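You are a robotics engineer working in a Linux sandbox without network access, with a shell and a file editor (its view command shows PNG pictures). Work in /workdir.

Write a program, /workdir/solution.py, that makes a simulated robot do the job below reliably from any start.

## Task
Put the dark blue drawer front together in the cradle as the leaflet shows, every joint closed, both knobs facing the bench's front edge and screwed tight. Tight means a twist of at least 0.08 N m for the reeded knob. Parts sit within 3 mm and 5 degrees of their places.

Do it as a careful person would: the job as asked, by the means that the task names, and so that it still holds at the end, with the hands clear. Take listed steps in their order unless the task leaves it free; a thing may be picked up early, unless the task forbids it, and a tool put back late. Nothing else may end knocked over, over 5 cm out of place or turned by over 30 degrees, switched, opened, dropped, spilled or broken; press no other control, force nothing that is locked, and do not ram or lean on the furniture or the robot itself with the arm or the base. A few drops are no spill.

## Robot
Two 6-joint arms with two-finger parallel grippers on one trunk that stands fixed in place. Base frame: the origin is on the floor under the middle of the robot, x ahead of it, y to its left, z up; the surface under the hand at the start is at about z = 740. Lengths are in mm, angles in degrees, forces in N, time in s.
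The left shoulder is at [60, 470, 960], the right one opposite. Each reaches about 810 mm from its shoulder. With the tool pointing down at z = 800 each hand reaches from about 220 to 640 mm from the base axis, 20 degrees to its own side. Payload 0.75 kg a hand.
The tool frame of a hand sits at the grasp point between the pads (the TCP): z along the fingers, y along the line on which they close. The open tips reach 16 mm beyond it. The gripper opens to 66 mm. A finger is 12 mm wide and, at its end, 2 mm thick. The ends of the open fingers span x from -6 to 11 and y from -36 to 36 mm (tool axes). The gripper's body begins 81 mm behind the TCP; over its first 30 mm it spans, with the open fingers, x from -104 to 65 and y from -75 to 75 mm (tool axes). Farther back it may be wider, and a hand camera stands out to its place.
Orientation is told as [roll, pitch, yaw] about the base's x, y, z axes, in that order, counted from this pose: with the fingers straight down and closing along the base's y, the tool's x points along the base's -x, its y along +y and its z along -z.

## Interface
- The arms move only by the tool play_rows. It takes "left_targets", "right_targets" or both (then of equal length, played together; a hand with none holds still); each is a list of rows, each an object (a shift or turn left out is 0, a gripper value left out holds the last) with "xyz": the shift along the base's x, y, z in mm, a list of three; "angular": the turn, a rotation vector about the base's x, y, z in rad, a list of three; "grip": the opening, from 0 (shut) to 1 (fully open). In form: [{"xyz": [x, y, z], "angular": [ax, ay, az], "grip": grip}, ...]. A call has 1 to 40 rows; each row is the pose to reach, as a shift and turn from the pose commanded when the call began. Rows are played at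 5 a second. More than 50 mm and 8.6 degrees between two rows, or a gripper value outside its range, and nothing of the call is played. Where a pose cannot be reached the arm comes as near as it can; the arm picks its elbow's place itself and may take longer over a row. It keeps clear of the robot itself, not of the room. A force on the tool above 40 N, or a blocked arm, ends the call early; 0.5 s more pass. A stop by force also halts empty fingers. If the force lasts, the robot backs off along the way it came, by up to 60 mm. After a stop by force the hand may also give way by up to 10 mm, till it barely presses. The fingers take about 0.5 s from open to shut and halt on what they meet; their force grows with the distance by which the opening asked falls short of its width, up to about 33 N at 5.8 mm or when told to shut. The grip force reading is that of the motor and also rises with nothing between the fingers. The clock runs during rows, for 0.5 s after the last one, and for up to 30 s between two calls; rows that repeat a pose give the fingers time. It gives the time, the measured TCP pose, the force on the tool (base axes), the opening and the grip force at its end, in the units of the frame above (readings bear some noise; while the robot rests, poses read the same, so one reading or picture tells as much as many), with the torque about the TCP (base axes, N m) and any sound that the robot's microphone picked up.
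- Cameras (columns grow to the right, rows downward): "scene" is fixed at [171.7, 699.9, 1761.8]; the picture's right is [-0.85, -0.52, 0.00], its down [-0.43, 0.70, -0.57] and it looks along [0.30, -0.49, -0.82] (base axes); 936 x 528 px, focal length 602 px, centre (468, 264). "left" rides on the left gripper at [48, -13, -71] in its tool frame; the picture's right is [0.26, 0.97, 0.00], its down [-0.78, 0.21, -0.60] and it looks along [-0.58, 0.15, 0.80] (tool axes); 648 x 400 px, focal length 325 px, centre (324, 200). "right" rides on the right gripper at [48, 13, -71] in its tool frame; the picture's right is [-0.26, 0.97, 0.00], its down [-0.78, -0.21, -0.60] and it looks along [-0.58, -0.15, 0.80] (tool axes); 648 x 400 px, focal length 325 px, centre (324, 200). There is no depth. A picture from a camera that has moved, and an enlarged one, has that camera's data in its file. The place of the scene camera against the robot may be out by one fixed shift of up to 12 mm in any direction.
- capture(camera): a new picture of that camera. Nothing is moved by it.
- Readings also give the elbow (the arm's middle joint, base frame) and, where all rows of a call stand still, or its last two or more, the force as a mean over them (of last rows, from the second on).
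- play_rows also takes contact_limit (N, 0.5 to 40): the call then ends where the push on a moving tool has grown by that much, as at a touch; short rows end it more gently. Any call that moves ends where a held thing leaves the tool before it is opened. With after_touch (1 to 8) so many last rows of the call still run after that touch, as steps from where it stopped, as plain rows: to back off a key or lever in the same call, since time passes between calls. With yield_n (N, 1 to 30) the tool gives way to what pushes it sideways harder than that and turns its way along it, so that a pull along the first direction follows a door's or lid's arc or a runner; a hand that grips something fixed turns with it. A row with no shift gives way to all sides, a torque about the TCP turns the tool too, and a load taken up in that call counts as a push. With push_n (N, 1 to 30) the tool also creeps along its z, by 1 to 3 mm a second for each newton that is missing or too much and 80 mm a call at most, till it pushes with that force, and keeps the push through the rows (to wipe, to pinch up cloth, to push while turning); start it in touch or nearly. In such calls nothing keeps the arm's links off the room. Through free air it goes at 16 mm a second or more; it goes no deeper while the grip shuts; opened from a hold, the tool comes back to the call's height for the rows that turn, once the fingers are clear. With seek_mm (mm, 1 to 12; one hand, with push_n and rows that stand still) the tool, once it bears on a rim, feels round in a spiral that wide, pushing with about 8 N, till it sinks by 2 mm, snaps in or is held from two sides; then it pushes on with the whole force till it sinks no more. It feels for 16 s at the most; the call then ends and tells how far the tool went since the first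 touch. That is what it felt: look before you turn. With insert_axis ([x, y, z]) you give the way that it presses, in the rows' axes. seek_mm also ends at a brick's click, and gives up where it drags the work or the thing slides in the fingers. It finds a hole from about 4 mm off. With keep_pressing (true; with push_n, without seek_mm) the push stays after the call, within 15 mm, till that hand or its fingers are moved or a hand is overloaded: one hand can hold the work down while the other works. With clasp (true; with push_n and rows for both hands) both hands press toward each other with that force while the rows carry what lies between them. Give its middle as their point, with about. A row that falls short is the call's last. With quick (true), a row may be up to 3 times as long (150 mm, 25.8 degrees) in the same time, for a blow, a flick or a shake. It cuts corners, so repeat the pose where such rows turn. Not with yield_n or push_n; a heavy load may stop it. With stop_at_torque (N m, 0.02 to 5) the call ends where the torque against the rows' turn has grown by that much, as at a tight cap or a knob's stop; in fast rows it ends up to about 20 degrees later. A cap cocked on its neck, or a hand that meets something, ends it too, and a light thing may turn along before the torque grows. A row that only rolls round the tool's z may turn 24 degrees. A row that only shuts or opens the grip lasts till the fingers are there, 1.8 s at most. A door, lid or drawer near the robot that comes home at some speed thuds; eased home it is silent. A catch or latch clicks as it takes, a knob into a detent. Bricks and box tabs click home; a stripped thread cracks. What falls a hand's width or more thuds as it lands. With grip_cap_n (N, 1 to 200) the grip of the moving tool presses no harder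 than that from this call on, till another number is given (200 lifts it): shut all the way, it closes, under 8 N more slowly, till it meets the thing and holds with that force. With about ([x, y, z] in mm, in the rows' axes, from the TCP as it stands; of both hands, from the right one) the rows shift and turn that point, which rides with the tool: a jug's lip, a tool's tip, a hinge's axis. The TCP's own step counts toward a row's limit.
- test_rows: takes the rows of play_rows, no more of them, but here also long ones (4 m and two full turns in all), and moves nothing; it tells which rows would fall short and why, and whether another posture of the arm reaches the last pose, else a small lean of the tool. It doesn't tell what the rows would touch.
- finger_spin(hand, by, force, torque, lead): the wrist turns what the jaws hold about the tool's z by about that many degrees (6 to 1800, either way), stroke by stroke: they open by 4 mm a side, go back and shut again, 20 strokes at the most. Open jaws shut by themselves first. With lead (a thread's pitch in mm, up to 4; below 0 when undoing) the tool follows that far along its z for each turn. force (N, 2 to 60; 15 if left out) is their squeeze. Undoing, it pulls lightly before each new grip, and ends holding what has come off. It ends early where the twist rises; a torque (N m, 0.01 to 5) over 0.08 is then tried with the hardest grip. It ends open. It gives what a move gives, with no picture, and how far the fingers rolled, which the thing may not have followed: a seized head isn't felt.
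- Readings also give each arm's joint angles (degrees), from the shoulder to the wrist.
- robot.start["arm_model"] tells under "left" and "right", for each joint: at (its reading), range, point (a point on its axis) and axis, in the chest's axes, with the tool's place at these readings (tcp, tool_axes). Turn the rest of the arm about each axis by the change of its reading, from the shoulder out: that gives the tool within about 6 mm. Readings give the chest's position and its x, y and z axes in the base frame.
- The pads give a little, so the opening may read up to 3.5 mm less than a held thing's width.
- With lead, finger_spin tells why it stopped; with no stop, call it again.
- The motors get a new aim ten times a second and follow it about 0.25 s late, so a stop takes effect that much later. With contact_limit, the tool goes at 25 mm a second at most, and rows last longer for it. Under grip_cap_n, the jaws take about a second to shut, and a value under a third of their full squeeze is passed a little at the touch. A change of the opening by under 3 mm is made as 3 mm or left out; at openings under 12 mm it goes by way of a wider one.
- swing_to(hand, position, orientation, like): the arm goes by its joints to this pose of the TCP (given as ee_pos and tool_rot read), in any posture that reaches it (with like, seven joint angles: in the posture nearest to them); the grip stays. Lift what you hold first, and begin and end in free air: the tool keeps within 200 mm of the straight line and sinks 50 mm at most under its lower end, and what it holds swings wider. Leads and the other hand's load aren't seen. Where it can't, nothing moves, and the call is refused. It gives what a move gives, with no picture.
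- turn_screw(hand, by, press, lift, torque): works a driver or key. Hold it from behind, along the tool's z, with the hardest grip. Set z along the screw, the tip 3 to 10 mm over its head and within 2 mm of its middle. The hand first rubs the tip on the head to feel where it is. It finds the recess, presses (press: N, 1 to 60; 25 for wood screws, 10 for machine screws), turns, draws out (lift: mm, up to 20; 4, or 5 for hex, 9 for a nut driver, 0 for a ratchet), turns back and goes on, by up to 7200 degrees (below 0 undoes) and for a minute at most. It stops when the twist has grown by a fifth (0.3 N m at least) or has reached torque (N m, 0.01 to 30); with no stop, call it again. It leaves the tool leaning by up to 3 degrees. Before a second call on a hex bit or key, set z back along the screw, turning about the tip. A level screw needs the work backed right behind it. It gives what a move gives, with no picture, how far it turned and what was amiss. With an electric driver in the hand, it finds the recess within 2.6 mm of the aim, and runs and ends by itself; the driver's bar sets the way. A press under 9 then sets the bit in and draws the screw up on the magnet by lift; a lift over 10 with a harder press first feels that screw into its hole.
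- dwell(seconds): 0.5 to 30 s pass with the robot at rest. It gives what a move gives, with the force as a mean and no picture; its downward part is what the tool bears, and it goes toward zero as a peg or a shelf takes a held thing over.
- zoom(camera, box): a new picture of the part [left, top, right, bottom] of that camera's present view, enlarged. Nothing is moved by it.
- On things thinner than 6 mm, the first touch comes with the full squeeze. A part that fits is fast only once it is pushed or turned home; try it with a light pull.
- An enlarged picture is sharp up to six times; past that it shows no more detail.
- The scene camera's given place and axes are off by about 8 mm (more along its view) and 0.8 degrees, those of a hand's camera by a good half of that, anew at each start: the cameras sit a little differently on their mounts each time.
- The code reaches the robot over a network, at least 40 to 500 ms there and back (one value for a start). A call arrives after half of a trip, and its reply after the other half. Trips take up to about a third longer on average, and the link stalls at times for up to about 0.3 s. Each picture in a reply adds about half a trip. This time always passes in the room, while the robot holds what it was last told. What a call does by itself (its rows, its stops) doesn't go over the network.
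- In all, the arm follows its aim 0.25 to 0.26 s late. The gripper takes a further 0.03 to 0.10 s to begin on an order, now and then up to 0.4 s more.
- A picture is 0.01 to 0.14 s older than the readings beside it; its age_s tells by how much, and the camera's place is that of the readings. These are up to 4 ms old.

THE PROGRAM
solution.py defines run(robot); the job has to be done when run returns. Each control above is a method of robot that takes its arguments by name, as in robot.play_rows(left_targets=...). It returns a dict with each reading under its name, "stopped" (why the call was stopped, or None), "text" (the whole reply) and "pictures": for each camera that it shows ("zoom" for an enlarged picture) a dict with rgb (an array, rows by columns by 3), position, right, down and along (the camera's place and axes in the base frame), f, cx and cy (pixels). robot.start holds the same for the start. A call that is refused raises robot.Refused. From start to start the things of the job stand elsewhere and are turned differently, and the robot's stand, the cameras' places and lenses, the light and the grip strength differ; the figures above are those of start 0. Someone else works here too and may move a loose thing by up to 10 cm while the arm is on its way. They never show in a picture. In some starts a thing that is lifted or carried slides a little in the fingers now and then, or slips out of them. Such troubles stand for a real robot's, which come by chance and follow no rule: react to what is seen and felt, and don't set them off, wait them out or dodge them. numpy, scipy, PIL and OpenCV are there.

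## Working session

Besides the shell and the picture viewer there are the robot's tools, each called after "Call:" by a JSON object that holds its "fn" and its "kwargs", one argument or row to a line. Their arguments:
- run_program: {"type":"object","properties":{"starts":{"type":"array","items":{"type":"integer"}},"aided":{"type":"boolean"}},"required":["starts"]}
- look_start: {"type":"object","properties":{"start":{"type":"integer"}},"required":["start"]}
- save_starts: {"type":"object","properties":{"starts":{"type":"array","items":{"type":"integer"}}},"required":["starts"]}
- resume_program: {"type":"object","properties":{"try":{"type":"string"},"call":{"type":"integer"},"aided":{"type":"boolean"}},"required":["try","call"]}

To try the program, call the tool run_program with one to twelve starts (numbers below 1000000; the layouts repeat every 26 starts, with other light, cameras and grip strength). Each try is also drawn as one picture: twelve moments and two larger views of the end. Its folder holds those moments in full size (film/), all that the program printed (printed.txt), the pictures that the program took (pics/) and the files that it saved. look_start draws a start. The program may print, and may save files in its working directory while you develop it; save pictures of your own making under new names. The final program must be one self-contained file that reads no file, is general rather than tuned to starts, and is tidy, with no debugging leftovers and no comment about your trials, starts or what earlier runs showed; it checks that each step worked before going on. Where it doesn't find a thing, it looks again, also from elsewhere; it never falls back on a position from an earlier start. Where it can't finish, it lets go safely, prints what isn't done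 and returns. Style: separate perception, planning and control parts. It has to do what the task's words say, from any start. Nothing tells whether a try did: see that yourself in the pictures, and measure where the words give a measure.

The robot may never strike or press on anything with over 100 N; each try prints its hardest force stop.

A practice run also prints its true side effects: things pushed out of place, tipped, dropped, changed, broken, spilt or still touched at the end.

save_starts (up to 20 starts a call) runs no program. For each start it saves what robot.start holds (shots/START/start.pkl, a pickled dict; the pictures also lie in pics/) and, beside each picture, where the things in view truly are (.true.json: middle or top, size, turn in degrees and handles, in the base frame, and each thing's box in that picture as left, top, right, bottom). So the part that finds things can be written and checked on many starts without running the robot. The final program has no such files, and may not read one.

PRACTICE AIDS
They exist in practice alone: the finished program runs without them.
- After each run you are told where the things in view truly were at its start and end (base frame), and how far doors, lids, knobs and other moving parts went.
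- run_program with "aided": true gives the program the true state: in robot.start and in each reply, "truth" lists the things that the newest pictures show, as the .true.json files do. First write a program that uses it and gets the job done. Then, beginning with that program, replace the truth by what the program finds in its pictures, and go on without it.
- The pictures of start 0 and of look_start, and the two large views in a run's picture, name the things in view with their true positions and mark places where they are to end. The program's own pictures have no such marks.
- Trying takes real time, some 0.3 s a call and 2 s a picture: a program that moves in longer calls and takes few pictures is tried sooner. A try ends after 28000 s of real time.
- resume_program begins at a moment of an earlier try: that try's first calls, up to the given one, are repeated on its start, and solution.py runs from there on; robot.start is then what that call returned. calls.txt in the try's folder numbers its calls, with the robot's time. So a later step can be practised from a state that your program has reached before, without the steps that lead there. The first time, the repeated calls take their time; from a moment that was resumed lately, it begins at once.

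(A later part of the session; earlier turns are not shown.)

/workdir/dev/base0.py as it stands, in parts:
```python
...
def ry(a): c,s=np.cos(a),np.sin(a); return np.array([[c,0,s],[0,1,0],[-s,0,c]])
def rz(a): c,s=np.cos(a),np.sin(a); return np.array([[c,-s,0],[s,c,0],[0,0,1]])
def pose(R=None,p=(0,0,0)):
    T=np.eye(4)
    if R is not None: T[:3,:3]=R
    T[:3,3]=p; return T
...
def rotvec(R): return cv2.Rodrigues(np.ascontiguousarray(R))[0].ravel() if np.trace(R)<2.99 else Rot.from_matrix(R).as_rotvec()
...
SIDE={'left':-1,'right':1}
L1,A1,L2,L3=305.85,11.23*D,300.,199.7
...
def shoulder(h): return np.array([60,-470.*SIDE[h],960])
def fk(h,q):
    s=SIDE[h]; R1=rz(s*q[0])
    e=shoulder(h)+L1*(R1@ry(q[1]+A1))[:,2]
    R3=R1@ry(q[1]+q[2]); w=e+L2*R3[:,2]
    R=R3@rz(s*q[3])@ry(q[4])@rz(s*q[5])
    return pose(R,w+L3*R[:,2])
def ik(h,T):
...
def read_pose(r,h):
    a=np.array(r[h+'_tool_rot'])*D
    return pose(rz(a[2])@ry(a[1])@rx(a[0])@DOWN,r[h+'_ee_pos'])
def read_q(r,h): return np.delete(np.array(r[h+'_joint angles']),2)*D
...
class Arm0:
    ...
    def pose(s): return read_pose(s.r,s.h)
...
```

Call:
{"fn": "run_program", "kwargs": {
  "starts": [3,7,18,22],
  "aided": true
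}}

```text
start 3: the program ran to its end; ended at 66 s after 68 calls; force stops 0; side effects: none; picture: runs/006_start3/film.png
truly, at the start (base frame, mm): frame rail middle [417.0, 59.0, 762.0], turned -89.0 degrees; frame rail middle [340.0, 62.0, 750.0], turned -96.0 degrees; frame stile middle [311.0, 400.0, 750.0], turned -5.0 degrees; frame muntin middle [395.0, 405.0, 750.0], turned -2.0 degrees; frame stile middle [507.0, 419.0, 750.0], turned -24.0 degrees; infill panel middle [365.0, -213.0, 764.0], turned -90.0 degrees; infill panel middle [581.0, -137.0, 758.0], turned -123.0 degrees; reeded knob middle [509.0, 564.0, 754.0], turned -40.0 degrees; reeded knob middle [431.0, -416.0, 754.0], turned 140.0 degrees; leaflet middle [732.0, 324.0, 873.0], turned -80.0 degrees
truly, at the end (base frame, mm): frame rail middle [417.0, 59.0, 762.0], turned -89.0 degrees; frame rail middle [340.0, 62.0, 750.0], turned -96.0 degrees; frame stile middle [311.0, 400.0, 750.0], turned -5.0 degrees; frame muntin middle [395.0, 405.0, 750.0], turned -2.0 degrees; frame stile middle [507.0, 419.0, 750.0], turned -24.0 degrees; infill panel middle [365.0, -213.0, 764.0], turned -90.0 degrees; infill panel middle [581.0, -137.0, 758.0], turned -123.0 degrees; reeded knob middle [509.0, 564.0, 754.0], turned -40.0 degrees; reeded knob middle [431.0, -416.0, 754.0], turned 140.0 degrees; leaflet middle [732.0, 324.0, 873.0], turned -80.0 degrees
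views 44.0 159.01679873466492
steps 66.4 220.6172993183136

start 7: the program ran to its end; ended at 81 s after 68 calls; force stops 0; side effects: none; picture: runs/006_start7/film.png
truly, at the start (base frame, mm): frame rail middle [435.0, 2.0, 762.0], turned -91.0 degrees; frame rail middle [366.0, 43.0, 750.0], turned -91.0 degrees; frame stile middle [388.0, 325.0, 750.0], turned -6.0 degrees; frame muntin middle [461.0, 335.0, 750.0], turned -4.0 degrees; frame stile middle [552.0, 333.0, 750.0], turned 13.0 degrees; infill panel middle [415.0, -263.0, 764.0], turned -90.0 degrees; infill panel middle [577.0, -331.0, 759.0], turned -177.0 degrees; reeded knob middle [393.0, 538.0, 754.0], turned 125.0 degrees; reeded knob middle [420.0, -408.0, 754.0], turned 89.0 degrees
truly, at the end (base frame, mm): frame rail middle [435.0, 2.0, 762.0], turned -91.0 degrees; frame rail middle [366.0, 43.0, 750.0], turned -91.0 degrees; frame stile middle [388.0, 325.0, 750.0], turned -6.0 degrees; frame muntin middle [461.0, 335.0, 750.0], turned -4.0 degrees; frame stile middle [552.0, 333.0, 750.0], turned 13.0 degrees; infill panel middle [415.0, -263.0, 764.0], turned -90.0 degrees; infill panel middle [577.0, -331.0, 759.0], turned -177.0 degrees; reeded knob middle [393.0, 538.0, 754.0], turned 125.0 degrees; reeded knob middle [420.0, -408.0, 754.0], turned 89.0 degrees; leaflet middle [786.0, 353.0, 873.0], turned -78.0 degrees
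views 54.1 185.66091322898865
steps 80.5 260.06730675697327

start 18: the program ran to its end; ended at 75 s after 68 calls; force stops 0; side effects: none; picture: runs/006_start18/film.png
truly, at the start (base frame, mm): frame rail middle [389.0, 127.0, 762.0], turned -90.0 degrees; frame rail middle [320.0, 105.0, 750.0], turned -93.0 degrees; frame stile middle [307.0, 418.0, 750.0], turned 0.0 degrees; frame muntin middle [391.0, 420.0, 750.0], turned 10.0 degrees; frame stile middle [491.0, 388.0, 750.0], turned -1.0 degrees; infill panel middle [460.0, -204.0, 764.0], turned 4.0 degrees; infill panel middle [615.0, 53.0, 750.0], turned 130.0 degrees; reeded knob middle [322.0, 531.0, 754.0], turned 39.0 degrees; reeded knob middle [331.0, -314.0, 754.0], turned -2.0 degrees; leaflet middle [675.0, 398.0, 873.0], turned -100.0 degrees
truly, at the end (base frame, mm): frame rail middle [389.0, 127.0, 762.0], turned -90.0 degrees; frame rail middle [320.0, 105.0, 750.0], turned -93.0 degrees; frame stile middle [307.0, 418.0, 750.0], turned 0.0 degrees; frame muntin middle [391.0, 420.0, 750.0], turned 10.0 degrees; frame stile middle [491.0, 388.0, 750.0], turned -1.0 degrees; infill panel middle [460.0, -204.0, 764.0], turned 4.0 degrees; infill panel middle [615.0, 53.0, 750.0], turned 130.0 degrees; reeded knob middle [322.0, 531.0, 754.0], turned 39.0 degrees; reeded knob middle [331.0, -314.0, 754.0], turned -2.0 degrees; leaflet middle [675.0, 398.0, 873.0], turned -100.0 degrees
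views 50.2 176.79166269302368
steps 74.5 247.8996798992157

start 22: the program ran to its end; ended at 61 s after 68 calls; force stops 0; side effects: none; picture: runs/006_start22/film.png
truly, at the start (base frame, mm): frame rail middle [387.0, 83.0, 762.0], turned -91.0 degrees; frame rail middle [316.0, 51.0, 750.0], turned -90.0 degrees; frame stile middle [314.0, 365.0, 750.0], turned -5.0 degrees; frame muntin middle [398.0, 365.0, 750.0], turned 9.0 degrees; frame stile middle [499.0, 415.0, 750.0], turned 7.0 degrees; infill panel middle [365.0, -213.0, 764.0], turned -90.0 degrees; infill panel middle [603.0, 58.0, 750.0], turned -171.0 degrees; reeded knob middle [378.0, 576.0, 754.0], turned 165.0 degrees; reeded knob middle [419.0, -369.0, 754.0], turned 92.0 degrees; leaflet middle [706.0, 469.0, 873.0], turned -94.0 degrees
truly, at the end (base frame, mm): frame rail middle [387.0, 83.0, 762.0], turned -91.0 degrees; frame rail middle [316.0, 51.0, 750.0], turned -90.0 degrees; frame stile middle [314.0, 365.0, 750.0], turned -5.0 degrees; frame muntin middle [398.0, 365.0, 750.0], turned 9.0 degrees; frame stile middle [499.0, 415.0, 750.0], turned 7.0 degrees; infill panel middle [365.0, -213.0, 764.0], turned -90.0 degrees; infill panel middle [603.0, 58.0, 750.0], turned -171.0 degrees; reeded knob middle [378.0, 576.0, 754.0], turned 165.0 degrees; leaflet middle [706.0, 469.0, 873.0], turned -94.0 degrees
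views 40.0 146.59586334228516
steps 61.3 208.2083239555359
```

```bash
cd /workdir; ls -la --time-style=full-iso runs/*/solution.py runs/*/film.png
```

```text
-rw-r--r-- 1 agent agent  939472 1970-01-01 00:00:00.000000000 +0000 runs/003_start0/film.png
-rw-r--r-- 1 agent agent     629 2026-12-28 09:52:47.726024551 +0000 runs/003_start0/solution.py
-rw-r--r-- 1 agent agent 1063855 1970-01-01 00:00:00.000000000 +0000 runs/004_start0/film.png
-rw-r--r-- 1 agent agent     922 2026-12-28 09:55:04.290687961 +0000 runs/004_start0/solution.py
-rw-r--r-- 1 agent agent 1465838 1970-01-01 00:00:00.000000000 +0000 runs/005_start0/film.png
-rw-r--r-- 1 agent agent    6299 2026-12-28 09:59:05.187323882 +0000 runs/005_start0/solution.py
-rw-r--r-- 1 agent agent 1444278 1970-01-01 00:00:00.000000000 +0000 runs/006_start18/film.png
-rw-r--r-- 1 agent agent    6864 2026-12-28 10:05:17.030749809 +0000 runs/006_start18/solution.py
-rw-r--r-- 1 agent agent 1469611 1970-01-01 00:00:00.000000000 +0000 runs/006_start22/film.png
-rw-r--r-- 1 agent agent    6864 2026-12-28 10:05:17.473426592 +0000 runs/006_start22/solution.py
-rw-r--r-- 1 agent agent 1420534 1970-01-01 00:00:00.000000000 +0000 runs/006_start3/film.png
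-rw-r--r-- 1 agent agent    6864 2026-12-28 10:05:16.942553164 +0000 runs/006_start3/solution.py
-rw-r--r-- 1 agent agent 1455167 1970-01-01 00:00:00.000000000 +0000 runs/006_start7/film.png
-rw-r--r-- 1 agent agent    6864 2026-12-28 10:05:16.167383500 +0000 runs/006_start7/solution.py
```

```bash
cd /workdir; python3 - <<'EOF'
import sys; sys.path.insert(0,'dev')
from base0 import *
np.set_printoptions(precision=2,suppress=True,linewidth=170)
for s,h in ((3,'left'),(22,'right')):
    d=pickle.load(open(f'runs/006_start{s}/log.pkl','rb')); L=d['log']
    print('start',s,h)
    qp=ik(h,read_pose(d['start'],h)); 
    for k,e in enumerate(L):
        qc=ik(h,e['cmd'][h]); q=ik(h,read_pose(e['r'],h))
        if k==14: q0=q; qc0=qc
        if k<=14: print(k,'%.1f'%e['r']['time'],'dq',((qc-qp)/D).round(),'err',(q-qc)/D,e['r'][h+'_ft_force'],e['r'][h+'_grip_width'])
        else: print(k,'%.1f'%e['r']['time'],'cmd %.1f'%((qc-qc0)[0]/D),'moved',(q-q0)/D,'err',(q-qc)/D)
        qp=qc
EOF
```

```text
start 3 left
0 1.2 dq [-2.  1.  4.  0. -6. -2.] err [ 0.34 -0.9  -0.01 -0.12  0.29  0.26] [1.3, -1.9, 4.4] 66.0
1 4.2 dq [  9.   6.  -7.   9.   9. -31.] err [-0.38 -0.58  0.79  0.28 -0.36  0.22] [-7.1, 6.4, -3.1] 66.0
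2 7.6 dq [-15.   4.   9.  31. -21.  36.] err [ 0.29 -0.77 -0.17 -0.87 -0.05  0.61] [2.0, -0.4, 4.9] 66.0
3 10.8 dq [-12.  12.   1.   6.   9. -52.] err [ 0.24 -0.82  0.02  0.25 -0.37  1.21] [-0.6, -1.1, 1.8] 66.0
4 13.6 dq [-10.   3.   3.  15.   3.  40.] err [ 0.26 -1.15  0.33 -0.51 -1.09  0.72] [1.2, -0.5, 3.0] 46.0
5 16.7 dq [ 18.  -9.   7.  15. -37.  55.] err [ 0.06  1.21 -0.48 -2.8  -0.22  2.63] [10.1, -2.5, -3.6] 25.9
6 19.5 dq [ -3. -16.   1. -21.  25. -26.] err [ 0.61  0.93 -0.47 -0.86 -1.05  1.99] [9.1, -3.8, -1.5] 0.0
7 22.3 dq [-14.  -5.  24.  39. -20.  -5.] err [ 1.59  0.44 -0.57 -1.45 -2.    2.47] [8.7, -0.2, -3.1] 66.0
8 25.3 dq [ -9.  -6.  -2. -24.  18.  -3.] err [ 0.36 -0.25  0.97 -0.83 -1.06  2.01] [0.1, -2.1, -7.2] 66.0
9 28.3 dq [ 28.  27. -33. -47. -19.  78.] err [ 0.35 -0.12 -0.22 -1.91  1.4   1.96] [-9.2, 4.6, 1.2] 66.0
10 31.2 dq [ -5.  -0.  11.  33. -12.   5.] err [ 0.5   0.45 -1.26 -4.89  1.15  4.53] [5.1, -1.8, -0.2] 66.0
11 33.8 dq [ -1. -13. -13. -32.  15.  42.] err [ 0.24  2.32 -0.72 -1.68  1.67  1.46] [2.0, 0.4, -5.3] 46.0
12 37.1 dq [ -4. -32.  49.  65. -28. -76.] err [  0.85   0.02  -1.66 -10.3   -0.84  10.76] [7.7, -2.0, -0.1] 25.9
13 40.3 dq [  5.  27. -27. -28.  27. -36.] err [ 0.42 -1.27  0.78 -1.53 -1.18  2.66] [-8.2, 1.1, -1.3] 0.0
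14 44.0 dq [ 17.  -5.  -9. -54. -10.  66.] err [ 0.71  1.34 -0.16 -2.65  1.39  2.88] [0.9, 0.6, -6.0] 66.0
15 45.4 cmd 0.3 moved [ 0.24 -0.15  0.02  0.56  0.29  0.1 ] err [ 0.65  1.49 -0.44 -2.69  1.07  2.38]
16 46.3 cmd 0.6 moved [ 0.77 -0.53 -0.02  0.89  1.    1.23] err [ 0.89  1.41 -0.78 -2.96  1.18  2.9 ]
17 47.4 cmd 0.9 moved [ 1.18 -0.74 -0.04  1.17  1.56  2.3 ] err [ 0.99  1.5  -1.09 -3.28  1.14  3.38]
18 48.5 cmd 1.2 moved [ 1.24 -1.12  0.58  2.39  1.69  2.35] err [ 0.75  1.42 -0.77 -2.66  0.67  2.82]
19 49.4 cmd 1.5 moved [ 1.3  -1.19  0.49  3.29  2.86  2.39] err [ 0.52  1.65 -1.16 -2.36  1.24  2.27]
20 50.4 cmd 1.2 moved [ 1.31 -1.24  0.47  2.56  2.94  2.53] err [ 0.82  1.3  -0.88 -2.49  1.93  3.01]
21 51.3 cmd 0.9 moved [ 1.19 -1.27  0.56  1.98  1.99  1.95] err [ 1.01  0.97 -0.5  -2.48  1.58  3.03]
22 52.2 cmd 0.6 moved [ 0.77 -1.26  0.31  1.35  1.64  1.45] err [ 0.88  0.69 -0.44 -2.51  1.83  3.13]
23 53.1 cmd 0.3 moved [ 0.46 -1.21  0.06  1.    0.94  0.47] err [ 0.87  0.44 -0.4  -2.25  1.73  2.75]
24 54.1 cmd 0.0 moved [ 0.39 -1.27 -0.03 -0.21  0.24  0.69] err [ 1.11  0.07 -0.19 -2.87  1.63  3.56]
25 55.0 cmd -0.3 moved [-0.19 -1.29 -0.25 -0.46 -0.54 -0.7 ] err [ 0.82 -0.25 -0.11 -2.52  1.44  2.78]
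26 55.9 cmd -0.6 moved [-0.56 -0.92 -0.74 -0.69 -0.75 -1.17] err [ 0.75 -0.18 -0.3  -2.14  1.83  2.91]
27 56.7 cmd -0.9 moved [-0.88 -0.51 -0.95 -1.52 -1.57 -1.94] err [ 0.74 -0.07 -0.21 -2.38  1.61  2.74]
28 57.8 cmd 0.6 moved [ 0.17 -0.59 -0.01  1.33  0.63  0.48] err [ 0.28  1.35 -0.77 -2.53  0.82  2.16]
29 58.7 cmd 0.7 moved [ 0.16 -0.65  0.05  1.86  0.92  0.31] err [ 0.17  1.39 -0.81 -2.2   0.9   1.79]
30 59.8 cmd 0.8 moved [ 0.51 -0.92  0.32  1.75  0.95  0.91] err [ 0.42  1.22 -0.64 -2.51  0.73  2.18]
31 60.9 cmd 0.9 moved [ 0.64 -0.97  0.37  2.02  1.58  1.05] err [ 0.46  1.28 -0.69 -2.43  1.17  2.13]
32 61.8 cmd 1.0 moved [ 0.76 -1.03  0.37  2.03  1.79  1.24] err [ 0.47  1.31 -0.79 -2.62  1.17  2.11]
33 62.8 cmd -0.5 moved [-0.41 -0.97 -0.44 -0.55 -0.64 -1.21] err [ 0.8  -0.13 -0.09 -2.2   1.75  2.67]
34 63.7 cmd -0.6 moved [-0.52 -1.01 -0.47 -0.74 -0.95 -1.31] err [ 0.79 -0.27 -0.03 -2.2   1.64  2.76]
35 64.6 cmd -0.7 moved [-0.55 -1.   -0.51 -1.47 -1.27 -1.28] err [ 0.86 -0.35  0.03 -2.72  1.52  2.99]
36 65.5 cmd -0.7 moved [-0.59 -0.97 -0.6  -1.36 -1.19 -1.48] err [ 0.82 -0.33 -0.06 -2.61  1.59  2.8 ]
37 66.4 cmd -0.7 moved [-0.6  -1.   -0.56 -1.31 -1.34 -1.48] err [ 0.81 -0.36 -0.02 -2.57  1.44  2.79]
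start 22 right
0 1.2 dq [-10.  -9.  11.   0.  -3. -10.] err [ 0.38  1.58 -0.96  0.05  0.72  0.47] [10.0, 10.2, 2.1] 66.1
1 4.5 dq [  3.  27. -26.  -9.  13. -69.] err [-0.67 -0.46 -0.08  1.55  0.86 -0.01] [-12.1, -13.5, -3.4] 66.1
2 7.0 dq [-12.   7. -15.  30.  25.  12.] err [-0.44  0.2  -0.84  0.93  0.7   0.62] [-17.6, -11.6, -3.7] 66.1
3 10.3 dq [ 13. -12.  18. -29. -33. -44.] err [-0.58  3.4  -2.69  1.25  2.99 -0.51] [15.0, 15.1, 0.3] 66.1
4 12.4 dq [ 16. -31.  39. -24. -12.  -1.] err [-0.95  2.54 -3.02  2.35  2.51 -2.11] [5.2, 10.5, 0.8] 45.9
5 14.7 dq [-16.  -2.  24.  13. -47.   4.] err [-0.49  1.5  -1.83  4.    3.07 -4.75] [7.4, 8.5, -3.5] 26.0
6 18.1 dq [ -5.   5.  -5. -28.  -7. -44.] err [ 0.43 -0.46 -1.28  5.37  3.37 -4.89] [-7.8, -5.5, 1.8] 0.0
7 21.5 dq [ -5.  10. -22.  44.  27.  -0.] err [-0.    0.3  -1.99  0.59  3.68 -1.19] [-8.6, -7.1, -2.1] 65.5
8 23.7 dq [ 20.   0.  13. -43.  -1.  60.] err [-0.6  -0.33 -1.56  3.56  1.58 -3.76] [2.9, 2.2, 2.5] 65.5
9 26.6 dq [ -25.   -5.   -5.   62.  -22. -110.] err [ 0.27  1.83 -1.16 -2.75  4.05  2.73] [2.5, 1.5, -5.1] 65.5
10 29.8 dq [ 13.  -0. -13. -37.  44.  79.] err [-0.65  1.77 -1.3   1.76  1.92 -1.96] [0.7, -0.8, -4.7] 65.5
11 32.5 dq [  3.  28. -38.  -8.  22. -47.] err [-0.33  1.6  -3.63  0.6   3.68 -1.17] [-12.3, -14.5, -3.6] 46.5
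12 35.4 dq [  0. -16.  36.   9. -47. -20.] err [ 0.09  2.82 -2.52  0.16  4.02 -0.13] [10.0, 11.2, -2.4] 26.6
13 38.0 dq [ 13.   4. -12. -19.  27.  47.] err [-0.51  0.46 -2.07  1.97  2.53 -2.56] [-5.9, -12.2, -1.8] 0.0
14 40.0 dq [-19. -16.   8.  23. -17. -45.] err [ 0.43  2.91 -3.18 -0.4   4.33  0.14] [11.1, 11.2, 1.4] 66.1
15 41.4 cmd 0.3 moved [-0.11 -0.22  0.15  1.03  0.12 -0.38] err [ 0.02  2.99 -3.33  0.04  3.85 -0.85]
16 42.4 cmd 0.6 moved [ 0.01 -0.35  0.24  2.    0.92 -0.1 ] err [-0.16  3.16 -3.54  0.4   4.05 -1.16]
17 43.3 cmd 0.9 moved [ 0.38 -0.74  0.86  2.1   1.14  1.03] err [-0.09  3.07 -3.21 -0.1   3.68 -0.64]
18 44.2 cmd 1.2 moved [ 0.66 -0.85  0.86  2.96  2.09  1.53] err [-0.11  3.26 -3.52  0.17  4.02 -0.73]
19 45.1 cmd 1.5 moved [ 0.9  -1.25  1.32  3.66  2.69  2.11] err [-0.17  3.16 -3.35  0.26  4.02 -0.75]
20 46.0 cmd 1.2 moved [ 0.91 -1.46  1.52  3.36  2.63  1.76] err [ 0.14  2.66 -2.86  0.56  4.57 -0.51]
21 46.9 cmd 0.9 moved [ 0.66 -1.39  1.37  2.75  1.93  1.32] err [ 0.19  2.42 -2.71  0.55  4.46 -0.34]
22 47.8 cmd 0.6 moved [ 0.49 -1.49  1.41  1.77  0.97  0.92] err [ 0.32  2.02 -2.36  0.17  4.1  -0.14]
23 48.6 cmd 0.3 moved [ 0.17 -1.41  0.58  1.51  0.83  0.05] err [ 0.3   1.8  -2.9   0.51  4.56 -0.42]
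24 49.5 cmd 0.0 moved [-0.16 -1.49  0.61  0.89 -0.02 -0.61] err [ 0.27  1.42 -2.56  0.49  4.31 -0.48]
25 50.5 cmd -0.3 moved [-0.44 -1.45  0.19  0.22 -0.78 -1.11] err [ 0.29  1.16 -2.69  0.42  4.15 -0.37]
26 51.4 cmd -0.6 moved [-0.67 -1.45  0.02 -0.26 -1.36 -1.64] err [ 0.36  0.86 -2.55  0.54  4.18 -0.3 ]
27 52.3 cmd -0.9 moved [-0.86 -1.02 -0.52 -1.23 -1.54 -2.21] err [ 0.47  0.99 -2.79  0.17  4.59 -0.27]
28 53.2 cmd 0.6 moved [ 0.13 -1.03  0.24  1.47  0.66  0.12] err [-0.04  2.49 -3.53 -0.13  3.79 -0.94]
29 54.1 cmd 0.7 moved [ 0.26 -1.09  0.66  1.79  0.74  0.76] err [-0.01  2.52 -3.21 -0.    3.67 -0.5 ]
30 55.0 cmd 0.8 moved [ 0.35 -1.13  0.83  2.37  1.04  0.76] err [-0.02  2.58 -3.15  0.38  3.78 -0.7 ]
31 55.9 cmd 0.9 moved [ 0.33 -1.11  0.88  2.47  1.18  0.74] err [-0.14  2.7  -3.2   0.27  3.72 -0.93]
32 56.8 cmd 1.0 moved [ 0.7  -1.15  0.92  2.34  1.95  1.46] err [ 0.13  2.76 -3.25 -0.05  4.28 -0.4 ]
33 57.7 cmd -0.5 moved [-0.57 -1.16  0.6  -0.04 -1.06 -1.63] err [ 0.36  1.26 -2.08  0.56  4.28 -0.49]
34 58.6 cmd -0.6 moved [-0.75 -1.13  0.18 -0.32 -1.22 -1.79] err [ 0.28  1.18 -2.39  0.48  4.31 -0.46]
35 59.5 cmd -0.7 moved [-0.84 -1.16  0.04 -0.55 -1.66 -1.94] err [ 0.29  1.05 -2.44  0.45  4.07 -0.4 ]
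36 60.4 cmd -0.7 moved [-0.85 -1.11 -0.11 -0.61 -1.63 -1.96] err [ 0.28  1.1  -2.59  0.4   4.1  -0.42]
37 61.3 cmd -0.7 moved [-0.83 -1.07 -0.2  -0.65 -1.56 -1.84] err [ 0.3   1.14 -2.67  0.35  4.17 -0.3 ]
```

```bash
cd /workdir; python3 - <<'EOF'
import sys; sys.path.insert(0,'dev')
from base0 import *
np.set_printoptions(precision=1,suppress=True,linewidth=200)
for s in (22,7):
    d=pickle.load(open(f'runs/006_start{s}/log.pkl','rb')); L=d['log']
    print('start',s)
    for k,e in enumerate(L):
        if s==7 and k>20: break
        o=[]
        for h in SIDE:
            T=read_pose(e['r'],h); C=e['cmd'][h]; q=read_q(e['r'],h)
            o+=['|',T[:3,3]-C[:3,3],rotvec(T[:3,:3]@C[:3,:3].T)/D,np.array(e['r'][h+'_ft_force']),'%.1f'%np.linalg.norm(fk(h,q)[:3,3]-T[:3,3])]
        print(k,*o,[x for x in e['r'] if 'allow' not in x and x not in d['start']])
EOF
```

```text
start 22
0 | [-0.5  1.7  5.4] [-0.3 -0.5  0.1] [ 1.8 -0.1  4.8] 0.6 | [-0.5  3.9 -7.3] [-0.9  1.  -0.1] [10.  10.2  2.1] 0.4 []
1 | [-0.2 -0.4  4.5] [ 0.1 -0.5  0.7] [ 0.4 -0.9  2.3] 0.2 | [-1.4 -2.2  4.4] [ 0.8  1.3 -1. ] [-12.1 -13.5  -3.4] 0.4 []
2 | [-1.8  0.6 -1.5] [-0.7  1.8  0.3] [ 8.7  0.9 -3.5] 0.2 | [ 1.4 -0.9  3.4] [ 0.4  0.5 -0.7] [-17.6 -11.6  -3.7] 0.5 []
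3 | [-1.1  4.4 -8.4] [1.6 0.9 0.6] [-0.3  0.6 -6.9] 0.4 | [ -0.9  -2.4 -17.1] [-1.9  3.5 -0.6] [15.  15.1  0.3] 0.4 []
4 | [-0.4  0.7  6.8] [ 0.8 -0.4 -0. ] [ 1.4 -1.2  3.4] 0.2 | [ 2.1  2.7 -5.9] [-1.6  3.  -0.9] [ 5.2 10.5  0.8] 0.5 []
5 | [-2.2 -0.6 -4.7] [0.8 1.3 0.4] [ 8.3 -2.8 -5.4] 0.6 | [-1.5 -0.7 -6.3] [-1.9  2.9  0.7] [ 7.4  8.5 -3.5] 0.5 []
6 | [-4.2 -0.5  2.1] [-0.8  0.2  0.9] [-9.7  1.7  0.2] 0.3 | [-3.9 -1.1  3.9] [-1.2  1.8 -0.8] [-7.8 -5.5  1.8] 1.0 []
7 | [-1.7  1.5 -8.4] [0.5 2.4 0.5] [ 2.3 -0.4 -6. ] 0.3 | [-2.3 -0.3  5.5] [-1.1  1.7  0.7] [-8.6 -7.1 -2.1] 0.4 []
8 | [-3.5 -0.1  1.6] [-0.2  0.7  0.2] [-13.    6.1  -3.2] 0.7 | [ 0.2 -0.3  5.3] [-0.3  1.9 -0.5] [2.9 2.2 2.5] 0.3 []
9 | [-1.7  3.1 -7.7] [0.6 2.3 0.5] [ 8.5 -8.1 -3.3] 0.3 | [ -6.8  -3.  -17.5] [-3.   3.9  0.2] [ 2.5  1.5 -5.1] 0.8 []
10 | [-2.3  1.4 -6. ] [ 0.3  1.8 -0.4] [ 8.8 -5.9 -2.3] 0.4 | [-1.1 -1.5 -9.1] [-1.1  3.   0.1] [ 0.7 -0.8 -4.7] 0.5 []
11 | [-1.7 -0.4 -4.8] [ 0.3  1.1 -0.1] [-3.8  1.7 -5.2] 0.6 | [-0.7 -1.8  3.3] [-0.9  1.7 -1.1] [-12.3 -14.5  -3.6] 0.6 []
12 | [ 0.7 -0.9 -2.4] [-0.2  2.2  0.5] [ 7.1 -6.8  2.9] 0.4 | [ -0.8  -3.8 -15.5] [-3.4  2.4 -1.1] [10.  11.2 -2.4] 0.2 []
13 | [-1.8  1.6  2.1] [-0.1  1.3  0.1] [-8.6  5.4 -4. ] 0.5 | [-0.4 -2.3  3.3] [-1.1  2.1 -0.4] [ -5.9 -12.2  -1.8] 0.5 []
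14 | [ 0.7  1.3 -0.7] [0.2 2.1 0.3] [ 5.1 -7.   1.7] 0.4 | [  0.3   1.3 -11.3] [-3.   2.5 -0.8] [11.1 11.2  1.4] 0.6 []
15 | [ 1.6 -0.4  0.1] [ 0.1  1.5 -0.2] [ 7.8 -6.7 -0.4] 0.4 | [  3.1   0.9 -10.6] [-2.8  2.3 -0.2] [10.6  8.7  0.4] 0.5 []
16 | [ 2.  -0.5  0.1] [ 0.2  1.5 -0.1] [ 6.6 -7.3 -1.6] 0.2 | [  3.6   0.6 -11.1] [-2.8  2.6 -0.1] [9.6 9.  0.5] 0.5 []
17 | [ 1.4 -0.1  0.2] [ 0.4  1.5 -0.3] [ 6.1 -5.8 -1.1] 0.4 | [  4.    0.2 -11.4] [-2.8  2.2 -0.3] [10.2  9.3 -0.4] 0.7 []
18 | [ 1.6 -0.3  0.1] [0.1 1.4 0. ] [ 5.8 -6.6 -0.6] 0.2 | [  3.7   0.8 -11.6] [-2.8  2.6 -0.3] [12.2 10.3  0.7] 0.3 []
19 | [ 1.4 -0.3  0.7] [ 0.3  1.3 -0.2] [ 6.1 -5.  -1.8] 0.3 | [  3.2   0.2 -11.6] [-2.8  2.7 -0.3] [ 7.7  7.2 -2. ] 0.6 []
20 | [-1.9  0.7  0.1] [0.2 1.6 0.4] [ 0.6 -4.4 -0.3] 0.2 | [ -1.9  -0.2 -11.2] [-2.9  3.3 -0.5] [ 2.1  3.3 -3.3] 0.7 []
21 | [-3.3  1.5 -0.3] [-0.   1.8  0.4] [-0.3 -1.2 -0.5] 0.3 | [ -2.4  -0.2 -10.1] [-2.7  3.1 -0.6] [-1.1  0.  -4.1] 0.4 []
22 | [-3.9  2.6  1.2] [0.2 1.7 0.2] [-5.5  4.1 -2.1] 0.4 | [-2.7 -0.3 -8.2] [-2.6  2.6 -0.5] [-1.6 -0.4 -2. ] 0.4 []
23 | [-3.8  2.5  1.5] [-0.3  1.5  0.1] [-5.8  4.6 -1.6] 0.2 | [-2.8  0.3 -3.7] [-2.2  2.6 -0.5] [-4.8 -3.7 -2.7] 0.6 []
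24 | [-3.3  2.1  2.4] [-0.3  1.3  0.2] [-5.7  5.9 -1.9] 0.1 | [-3.1 -0.4 -2.3] [-2.   2.4 -0.5] [-5.7 -4.4 -1.5] 0.7 []
25 | [-2.9  1.6  1.8] [-0.4  1.5  0.1] [-5.6  5.6 -1.6] 0.5 | [-2.5  0.2  1.1] [-1.7  1.9 -0.5] [-5.9 -5.5 -1.2] 0.5 []
26 | [-3.7  1.9  2. ] [0.1 1.5 0.2] [-4.9  4.1 -1.4] 0.5 | [-3.7  0.3  2.8] [-1.4  1.9 -0.6] [-7.4 -5.8 -0.8] 0.9 []
27 | [-3.3  2.2  2. ] [-0.3  1.6  0.1] [-4.7  5.  -0.4] 0.1 | [-3.5 -0.1  2.8] [-1.9  1.9 -0.6] [-9.6 -7.7 -2.5] 0.4 []
28 | [ 2.5 -2.5  0.8] [ 0.2  1.5 -0.4] [ 6.3 -6.  -0.9] 0.3 | [ 4.2  0.7 -4.3] [-2.4  1.6 -0.1] [5.7 5.5 1.1] 0.5 []
29 | [ 1.5 -2.5  0. ] [ 0.3  1.6 -0.5] [ 7.1 -7.5 -0.4] 0.3 | [ 3.1  0.7 -6.6] [-2.3  1.9 -0.4] [7.8 6.7 1.6] 0.5 []
30 | [ 1.7 -2.4  0.5] [ 0.   1.5 -0.5] [ 5.8 -7.4 -1.4] 0.4 | [ 1.9  1.  -7.9] [-2.3  2.3 -0.3] [ 6.9  5.6 -0.4] 0.8 []
31 | [ 1.1 -1.1  0.1] [ 0.2  1.7 -0.3] [ 6.4 -5.8 -0.7] 0.2 | [ 3.2  0.3 -8.4] [-2.4  2.2 -0.2] [8.7 8.1 0.6] 0.4 []
32 | [ 1.3 -1.1 -0.3] [ 0.3  1.6 -0.6] [ 6.9 -5.7 -1.1] 0.3 | [ 1.3  0.3 -9.1] [-2.9  2.5 -0.5] [ 2.4  1.1 -3. ] 0.5 []
33 | [-3.9  2.9  2.3] [-0.3  1.5  0.4] [-6.7  5.3 -1.4] 0.6 | [-5.  -0.9 -4.1] [-2.2  2.6 -0.4] [-6.  -3.8 -2.8] 0.8 []
34 | [-2.6  2.5  2.6] [-0.3  1.3  0.2] [-5.2  3.6 -0.1] 0.3 | [-3.6 -1.  -1.4] [-2.   2.3 -0.6] [-6.9 -5.9 -3.4] 0.6 []
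35 | [-3.   3.1  2.5] [-0.2  1.4  0.2] [-4.6  4.5 -0.7] 0.4 | [-3.  -0.3  0.4] [-1.7  2.  -0.6] [-6.8 -4.9 -2.2] 0.3 []
36 | [-2.8  3.   2.7] [-0.2  1.4  0.2] [-5.3  5.4  0.3] 0.4 | [-2.4 -0.2  1. ] [-1.7  1.9 -0.6] [-5.4 -5.8 -1.6] 0.2 ['left_mean force', 'right_mean force']
37 | [-2.7  2.8  2.8] [-0.2  1.3  0.1] [-4.6  4.1  1. ] 0.4 | [-2.3 -0.1  1.1] [-1.7  1.9 -0.7] [-6.  -4.4 -1.7] 0.3 ['left_mean force', 'right_mean force']
start 7
0 | [-0.5 -1.5 -5.3] [ 0.5  1.2 -0.1] [11.1 -6.7  2.3] 0.2 | [ 0.2  2.3 -8. ] [-0.7  0.8  0.1] [10.7 10.   3.1] 0.4 []
1 | [-1.1  2.2 -2.5] [0.2 1.1 0.4] [ 8.6 -5.3 -0.4] 0.6 | [-2.6 -1.4  3.7] [ 0.   0.5 -0.7] [-13.6  -3.1  -2.4] 0.6 []
2 | [-4.5  2.4  3.1] [-0.2  0.8  0.3] [-10.8   2.4   0.2] 0.3 | [-0.8 -2.4  2. ] [ 0.8  1.3 -0.9] [-10.8 -11.7  -5.1] 0.4 []
3 | [ 0.3 -0.7 -1.4] [0.8 2.4 0.7] [ 6.2 -9.7  0.8] 0.4 | [-0.1 -0.3  6.8] [1.  0.2 0.2] [2.8 2.1 3.2] 0.3 []
4 | [-5.   1.   3.1] [1.3 1.7 0.4] [-8.4  4.2 -2.8] 0.5 | [-2.4 -0.2  2.2] [ 0.2  0.6 -0.6] [-15.5  -9.6  -3. ] 0.4 []
5 | [-1.1  1.5  3.3] [0.1 1.8 0.5] [-7.9  9.  -3.1] 0.5 | [-2.6 -2.4 -9.5] [-0.7  1.6 -0.3] [11.   7.2 -4.4] 0.4 []
6 | [ 1.7 -0.7 -2.8] [1.9 2.7 0.4] [ 6.4 -7.3  1.3] 0.5 | [ 3.1  2.2 -4. ] [-0.2  0.8 -0.6] [11.7  4.7 -1.9] 0.2 []
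7 | [-2.3  2.8  3.6] [0.  1.8 0.2] [-7.   8.2 -2.8] 0.6 | [ 4.  -0.9 -5.2] [-1.4  1.  -0.3] [11.8  3.5  0.1] 0.7 []
8 | [-2.2  0.7  1.6] [-0.1  1.   0. ] [-14.8   8.8  -2.2] 0.5 | [ 0.3 -0.   7.7] [ 0.3 -0.8 -0.8] [2.4 2.4 2.9] 0.2 []
9 | [ -2.9   0.7 -10.9] [ 1.   3.6 -0.1] [13.  -6.2 -1.7] 0.5 | [1.1 0.  0.9] [-0.3  0.5 -0.4] [10.2  2.4 -2.8] 0.6 []
10 | [-2.2 -0.8 -0.9] [1.1 2.3 0.4] [ 6.4 -6.3  3.4] 0.6 | [-3.2 -3.2  2. ] [-1.5  0.2 -0.4] [-11.1  -4.9  -2.9] 0.3 []
11 | [-3.9  2.2  3.3] [ 0.   1.1 -0.3] [-8.8  6.1 -2.1] 0.4 | [-0.7  0.9  8.2] [-1.2 -0.1 -0.6] [0.9 0.3 4.8] 0.3 []
12 | [-0.7  0.3 -8.7] [0.3 1.9 0. ] [ 0.7 -0.2 -6.5] 0.4 | [ 3.8 -0.4 -2.5] [-1.5  1.1 -1. ] [ 9.7  4.2 -1.6] 0.3 []
13 | [-1.   0.4  7.6] [-1.3  0.7  1. ] [ 1.4 -1.1  4.2] 0.2 | [-4.2 -6.7  3.2] [-0.9  0.1 -0.7] [-7.8 -7.9 -0.6] 0.4 []
14 | [-4.1  0.3  1. ] [0.6 1.9 0.6] [-13.9   6.6  -1.3] 0.3 | [-1.1  0.9 -4.2] [-0.1  1.  -0.4] [ 8.8  5.3 -4.1] 0.3 []
15 | [-0.8  1.8  0.1] [0.4 1.8 0.2] [0.  0.6 1.6] 0.8 | [-0.4 -0.7 -4.4] [ 0.2  0.8 -0.4] [10.4  4.  -4.3] 0.4 []
16 | [-0.2  1.9 -3. ] [0.4 1.9 0.1] [ 7.6 -3.4  1. ] 0.4 | [ 0.1 -2.4 -4.6] [ 0.3  0.7 -0.7] [10.8  4.5 -3.3] 0.6 []
17 | [-0.   1.6 -4. ] [0.8 2.  0.2] [ 8.2 -4.2  1.1] 0.3 | [-0.1 -2.7 -4.6] [-0.1  1.1 -0.5] [ 7.2  3.3 -4.8] 0.4 []
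18 | [ 0.1  1.6 -7. ] [0.7 2.1 0.2] [10.1 -5.1 -0.1] 0.4 | [ 0.8 -2.1 -3.7] [-0.1  0.9 -0.3] [ 9.5  3.5 -3.9] 0.5 []
19 | [-0.4  1.1 -8. ] [0.8 2.6 0.2] [ 7.2 -3.2 -1.1] 0.6 | [ 1.2 -2.1 -3.2] [ 0.1  0.5 -0.6] [10.2  4.4 -3.9] 0.3 []
20 | [-3.9  0.7 -6.3] [1.  2.9 0.2] [ 3.8 -2.7 -0.6] 0.3 | [-4.3 -1.5 -2.2] [ 0.1  1.6 -0.4] [ 1.9  1.5 -4.6] 0.6 []
```

```bash
cd /workdir; cat > exp/an1.py <<'EOF'
import sys; sys.path.insert(0,'dev')
from base0 import *
np.set_printoptions(precision=2,suppress=True,linewidth=200)
def chain(h,q):
    s=SIDE[h]; R1=rz(s*q[0]); S=shoulder(h)
    e=S+L1*(R1@ry(q[1]+A1))[:,2]; R3=R1@ry(q[1]+q[2]); w=e+L2*R3[:,2]; R4=R3@rz(s*q[3]); R=R4@ry(q[4])@rz(s*q[5])
    ax=np.array([[0,0,s],R1[:,1],R1[:,1],s*R3[:,2],R4[:,1],s*R[:,2]]); pt=np.array([S,S,e,w,w,w])
    return ax,pt,pose(R,w+L3*R[:,2]),e,w
def grav(h,q):
    ax,pt,T,e,w=chain(h,q); S=shoulder(h)
    ms=[(0.8,(S+e)/2,1),(0.75,e+0.55*(w-e),2),(0.75,w+T[:3,:3]@[-5,0,80],5)]
    t=np.zeros(6)
    for m,c,k in ms:
        for j in range(k+1): t[j]+=ax[j]@np.cross((c-pt[j])/1000,[0,0,-9.81*m])
    return t
if __name__=='__main__':
  for s in (22,7,3,18):
    d=pickle.load(open(f'runs/006_start{s}/log.pkl','rb')); L=d['log']
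    for h in SIDE:
        E=[];Ta=[];G=[]
        for e in L:
            T=read_pose(e['r'],h); q=ik(h,T); ax,pt,_,_,_=chain(h,q)
            J=np.vstack([np.cross(ax,T[:3,3]-pt).T/1000,ax.T])
            Ta.append(J.T@np.r_[e['r'][h+'_ft_force'],e['r'][h+'_wrist_torque']]); E.append((q-ik(h,e['cmd'][h]))/D); G.append(grav(h,q))
        E,Ta,G=map(np.array,(E,Ta,G))
        print(s,h,'tau sd',Ta.std(0),'max',abs(Ta).max(0))
        for j in range(6):
            A=np.c_[Ta[:,j],G[:,j],np.ones(len(E))]; c=np.linalg.lstsq(A,E[:,j],rcond=None)[0]; r=E[:,j]-A@c
            print('   j',j,c,'res %.2f'%r.std(), r[:16].round(1) if j in(1,4) else '')
EOF
python3 exp/an1.py
```

```text
22 left tau sd [0.69 0.69 2.46 0.58 1.58 0.04] max [1.37 2.17 3.81 0.96 2.25 0.09]
   j 0 [-0.2  0.  -0.5] res 0.32 
   j 1 [ 0.42 -0.06  0.16] res 0.70 [-0.1 -0.4  0.9 -0.4 -0.8 -0.1 -0.9  0.6 -0.5  1.   1.3  0.2  1.3 -0.2  0.7  0.5]
   j 2 [ 0.17 -1.07  2.83] res 0.34 
   j 3 [0.19 3.33 0.5 ] res 0.44 
   j 4 [0.07 3.58 0.89] res 0.40 [-0.7 -0.   1.3 -1.1 -0.6 -0.6 -0.8  0.1  0.2  0.3  0.1 -0.3  0.2  0.6  0.1 -0.2]
   j 5 [ 1.15 96.94 -1.09] res 0.48 
22 right tau sd [0.62 0.93 2.97 0.3  2.15 0.05] max [1.86 2.79 4.66 0.61 3.85 0.1 ]
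   j 0 [ 0.03  0.   -0.01] res 0.37 
   j 1 [-0.19 -0.02  2.05] res 1.07 [-0.4 -1.9 -1.4  1.3  0.7 -0.3 -2.5 -1.4 -2.5  0.4  0.2  0.1  1.  -1.3  1.   1.1]
   j 2 [ 0.12 -2.86  7.36] res 0.58 
   j 3 [0.01 5.34 0.21] res 1.24 
   j 4 [0.05 7.7  2.59] res 0.62 [-1.8 -1.  -0.1  1.1  0.2 -1.1 -0.6 -0.1 -0.9 -0.6 -0.8  1.7  0.7  0.   0.5  0. ]
   j 5 [-0.99 64.63 -0.62] res 1.29 
7 left tau sd [0.52 0.79 2.9  0.26 2.05 0.03] max [1.27 2.18 4.18 0.59 2.91 0.05]
   j 0 [-0.04  0.   -0.27] res 0.22 
   j 1 [-0.29  0.15  0.19] res 0.81 [ 0.1 -0.4 -1.8  0.6 -0.5 -0.5  1.4 -0.9 -0.8  1.5  0.5 -1.2  0.9 -2.2 -0.3 -0.6]
   j 2 [ 0.06 -1.67  4.06] res 0.67 
   j 3 [-0.2   2.32  0.57] res 0.36 
   j 4 [0.12 1.12 2.34] res 0.81 [-1.5 -1.6 -1.7 -0.5  0.6 -0.3  1.2 -0.7 -1.5  1.1  0.1 -1.1 -1.8 -1.2 -0.1  0.1]
   j 5 [ 2.44 42.39 -0.81] res 0.40 
7 right tau sd [1.18 0.76 2.93 0.39 2.   0.05] max [2.1  2.1  4.21 0.71 2.79 0.09]
   j 0 [ 0.03  0.   -0.25] res 0.31 
   j 1 [ 0.34 -0.06 -0.05] res 0.80 [ 1.8 -0.5 -0.1 -0.2 -0.3  1.3  1.3  1.1 -0.7 -0.3 -0.5 -0.4  0.  -1.3  0.9  0.8]
   j 2 [ 0.14 -1.35  4.29] res 0.30 
   j 3 [-0.56  2.06  0.78] res 0.77 
   j 4 [0.14 2.14 0.47] res 0.34 [-0.1 -0.2  0.4 -0.   0.   0.4  0.1 -0.1 -0.2  0.  -0.2 -1.1 -0.9 -0.8  0.   0. ]
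   j 5 [ -0.16 -34.83   0.84] res 0.83 
3 left tau sd [0.55 0.93 2.34 0.28 1.46 0.05] max [1.56 2.65 3.53 0.78 2.26 0.11]
   j 0 [0.02 0.   0.61] res 0.35 
   j 1 [ 0.59  0.08 -0.27] res 0.75 [-0.3 -1.   0.1 -0.5 -0.5  0.3  0.4 -0.3 -1.4 -0.6  0.4  0.7 -0.1 -1.5 -0.3  0.4]
   j 2 [ 0.16 -0.75  2.1 ] res 0.38 
   j 3 [-0.99 -3.26 -2.63] res 1.58 
   j 4 [0.13 4.58 0.12] res 0.44 [ 0.  -0.5 -0.1  0.5  0.3  0.6 -0.4 -0.6  0.   0.6  1.2  0.8 -0.8 -1.2 -0.1 -0.2]
   j 5 [  3.62 -71.14   3.24] res 1.50 
3 right tau sd [1.42 1.07 3.2  0.33 2.48 0.04] max [2.25 2.25 4.95 0.63 4.17 0.1 ]
   j 0 [0.07 0.   0.08] res 0.28 
   j 1 [-0.2  -0.59  4.07] res 0.74 [ 0.3 -0.  -0.9  2.2 -0.8  1.6  0.2  0.4  0.9 -1.8 -1.  -0.5 -0.2 -0.2 -0.8 -0.3]
   j 2 [ 0.11 -0.25  1.17] res 0.65 
   j 3 [-0.06  0.15 -0.88] res 1.62 
   j 4 [0.02 5.2  0.47] res 0.57 [-0.   0.9  0.3  1.7 -0.5  1.7 -0.5  0.2 -0.7 -0.1 -0.4 -0.7 -1.   0.8 -0.9 -0.4]
   j 5 [ -7.02 -23.18   1.05] res 1.42 
18 left tau sd [1.12 0.64 2.14 0.35 1.61 0.03] max [1.77 2.41 3.19 0.95 2.29 0.07]
   j 0 [ 0.06  0.   -0.2 ] res 0.41 
   j 1 [ 0.58 -0.16  0.29] res 0.68 [ 1.6 -0.7  1.1 -0.5  0.6 -0.8  1.2 -1.  -1.  -0.1 -1.  -1.  -0.7 -1.1  0.2  0.5]
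   j 2 [ 0.14 -0.43  1.51] res 0.36 
   j 3 [  0.68 -10.25  -3.27] res 1.19 
   j 4 [0.12 1.93 0.52] res 0.57 [ 0.5 -0.7 -0.1 -1.4 -0.1 -1.3  0.3 -1.1 -0.7 -0.1 -1.1 -0.5 -0.3 -1.   0.3  0.2]
   j 5 [ -8.79 -60.36   2.07] res 1.10 
18 right tau sd [0.85 0.99 3.59 0.31 2.53 0.03] max [2.79 2.94 5.56 0.65 4.28 0.08]
   j 0 [ 0.11  0.   -0.46] res 0.36 
   j 1 [-0.17 -0.21  2.74] res 0.84 [ 0.3 -1.4  0.3  1.  -1.1  0.9 -1.8  1.  -0.5 -0.2  1.   0.4  1.   1.7  1.   0.7]
   j 2 [ 0.03  0.84 -4.93] res 0.54 
   j 3 [-0.05  5.59  1.08] res 0.86 
   j 4 [0.1  5.53 2.25] res 0.66 [-1.4 -0.4  0.9  1.5  0.   1.5 -0.5  0.3  0.4  1.   1.6  0.4  1.1  0.4 -0.2 -0.4]
   j 5 [-5.74 67.73 -1.07] res 1.14 
```

```bash
cd /workdir; python3 - <<'EOF'
import pickle,numpy as np,cv2
d=pickle.load(open('runs/006_start3/log.pkl','rb'))['log']
ims=[]
for h in ('left','right'):
    row=[]
    for k in (3,5,6):
        im=d[k]['pics'][h]['rgb']; im=(255*(im/255.)**0.6).astype(np.uint8); row.append(im)
    ims.append(np.hstack(row))
cv2.imwrite('/tmp/a.png',np.vstack(ims)[...,::-1])
EOF
```

```text
(no output)
```

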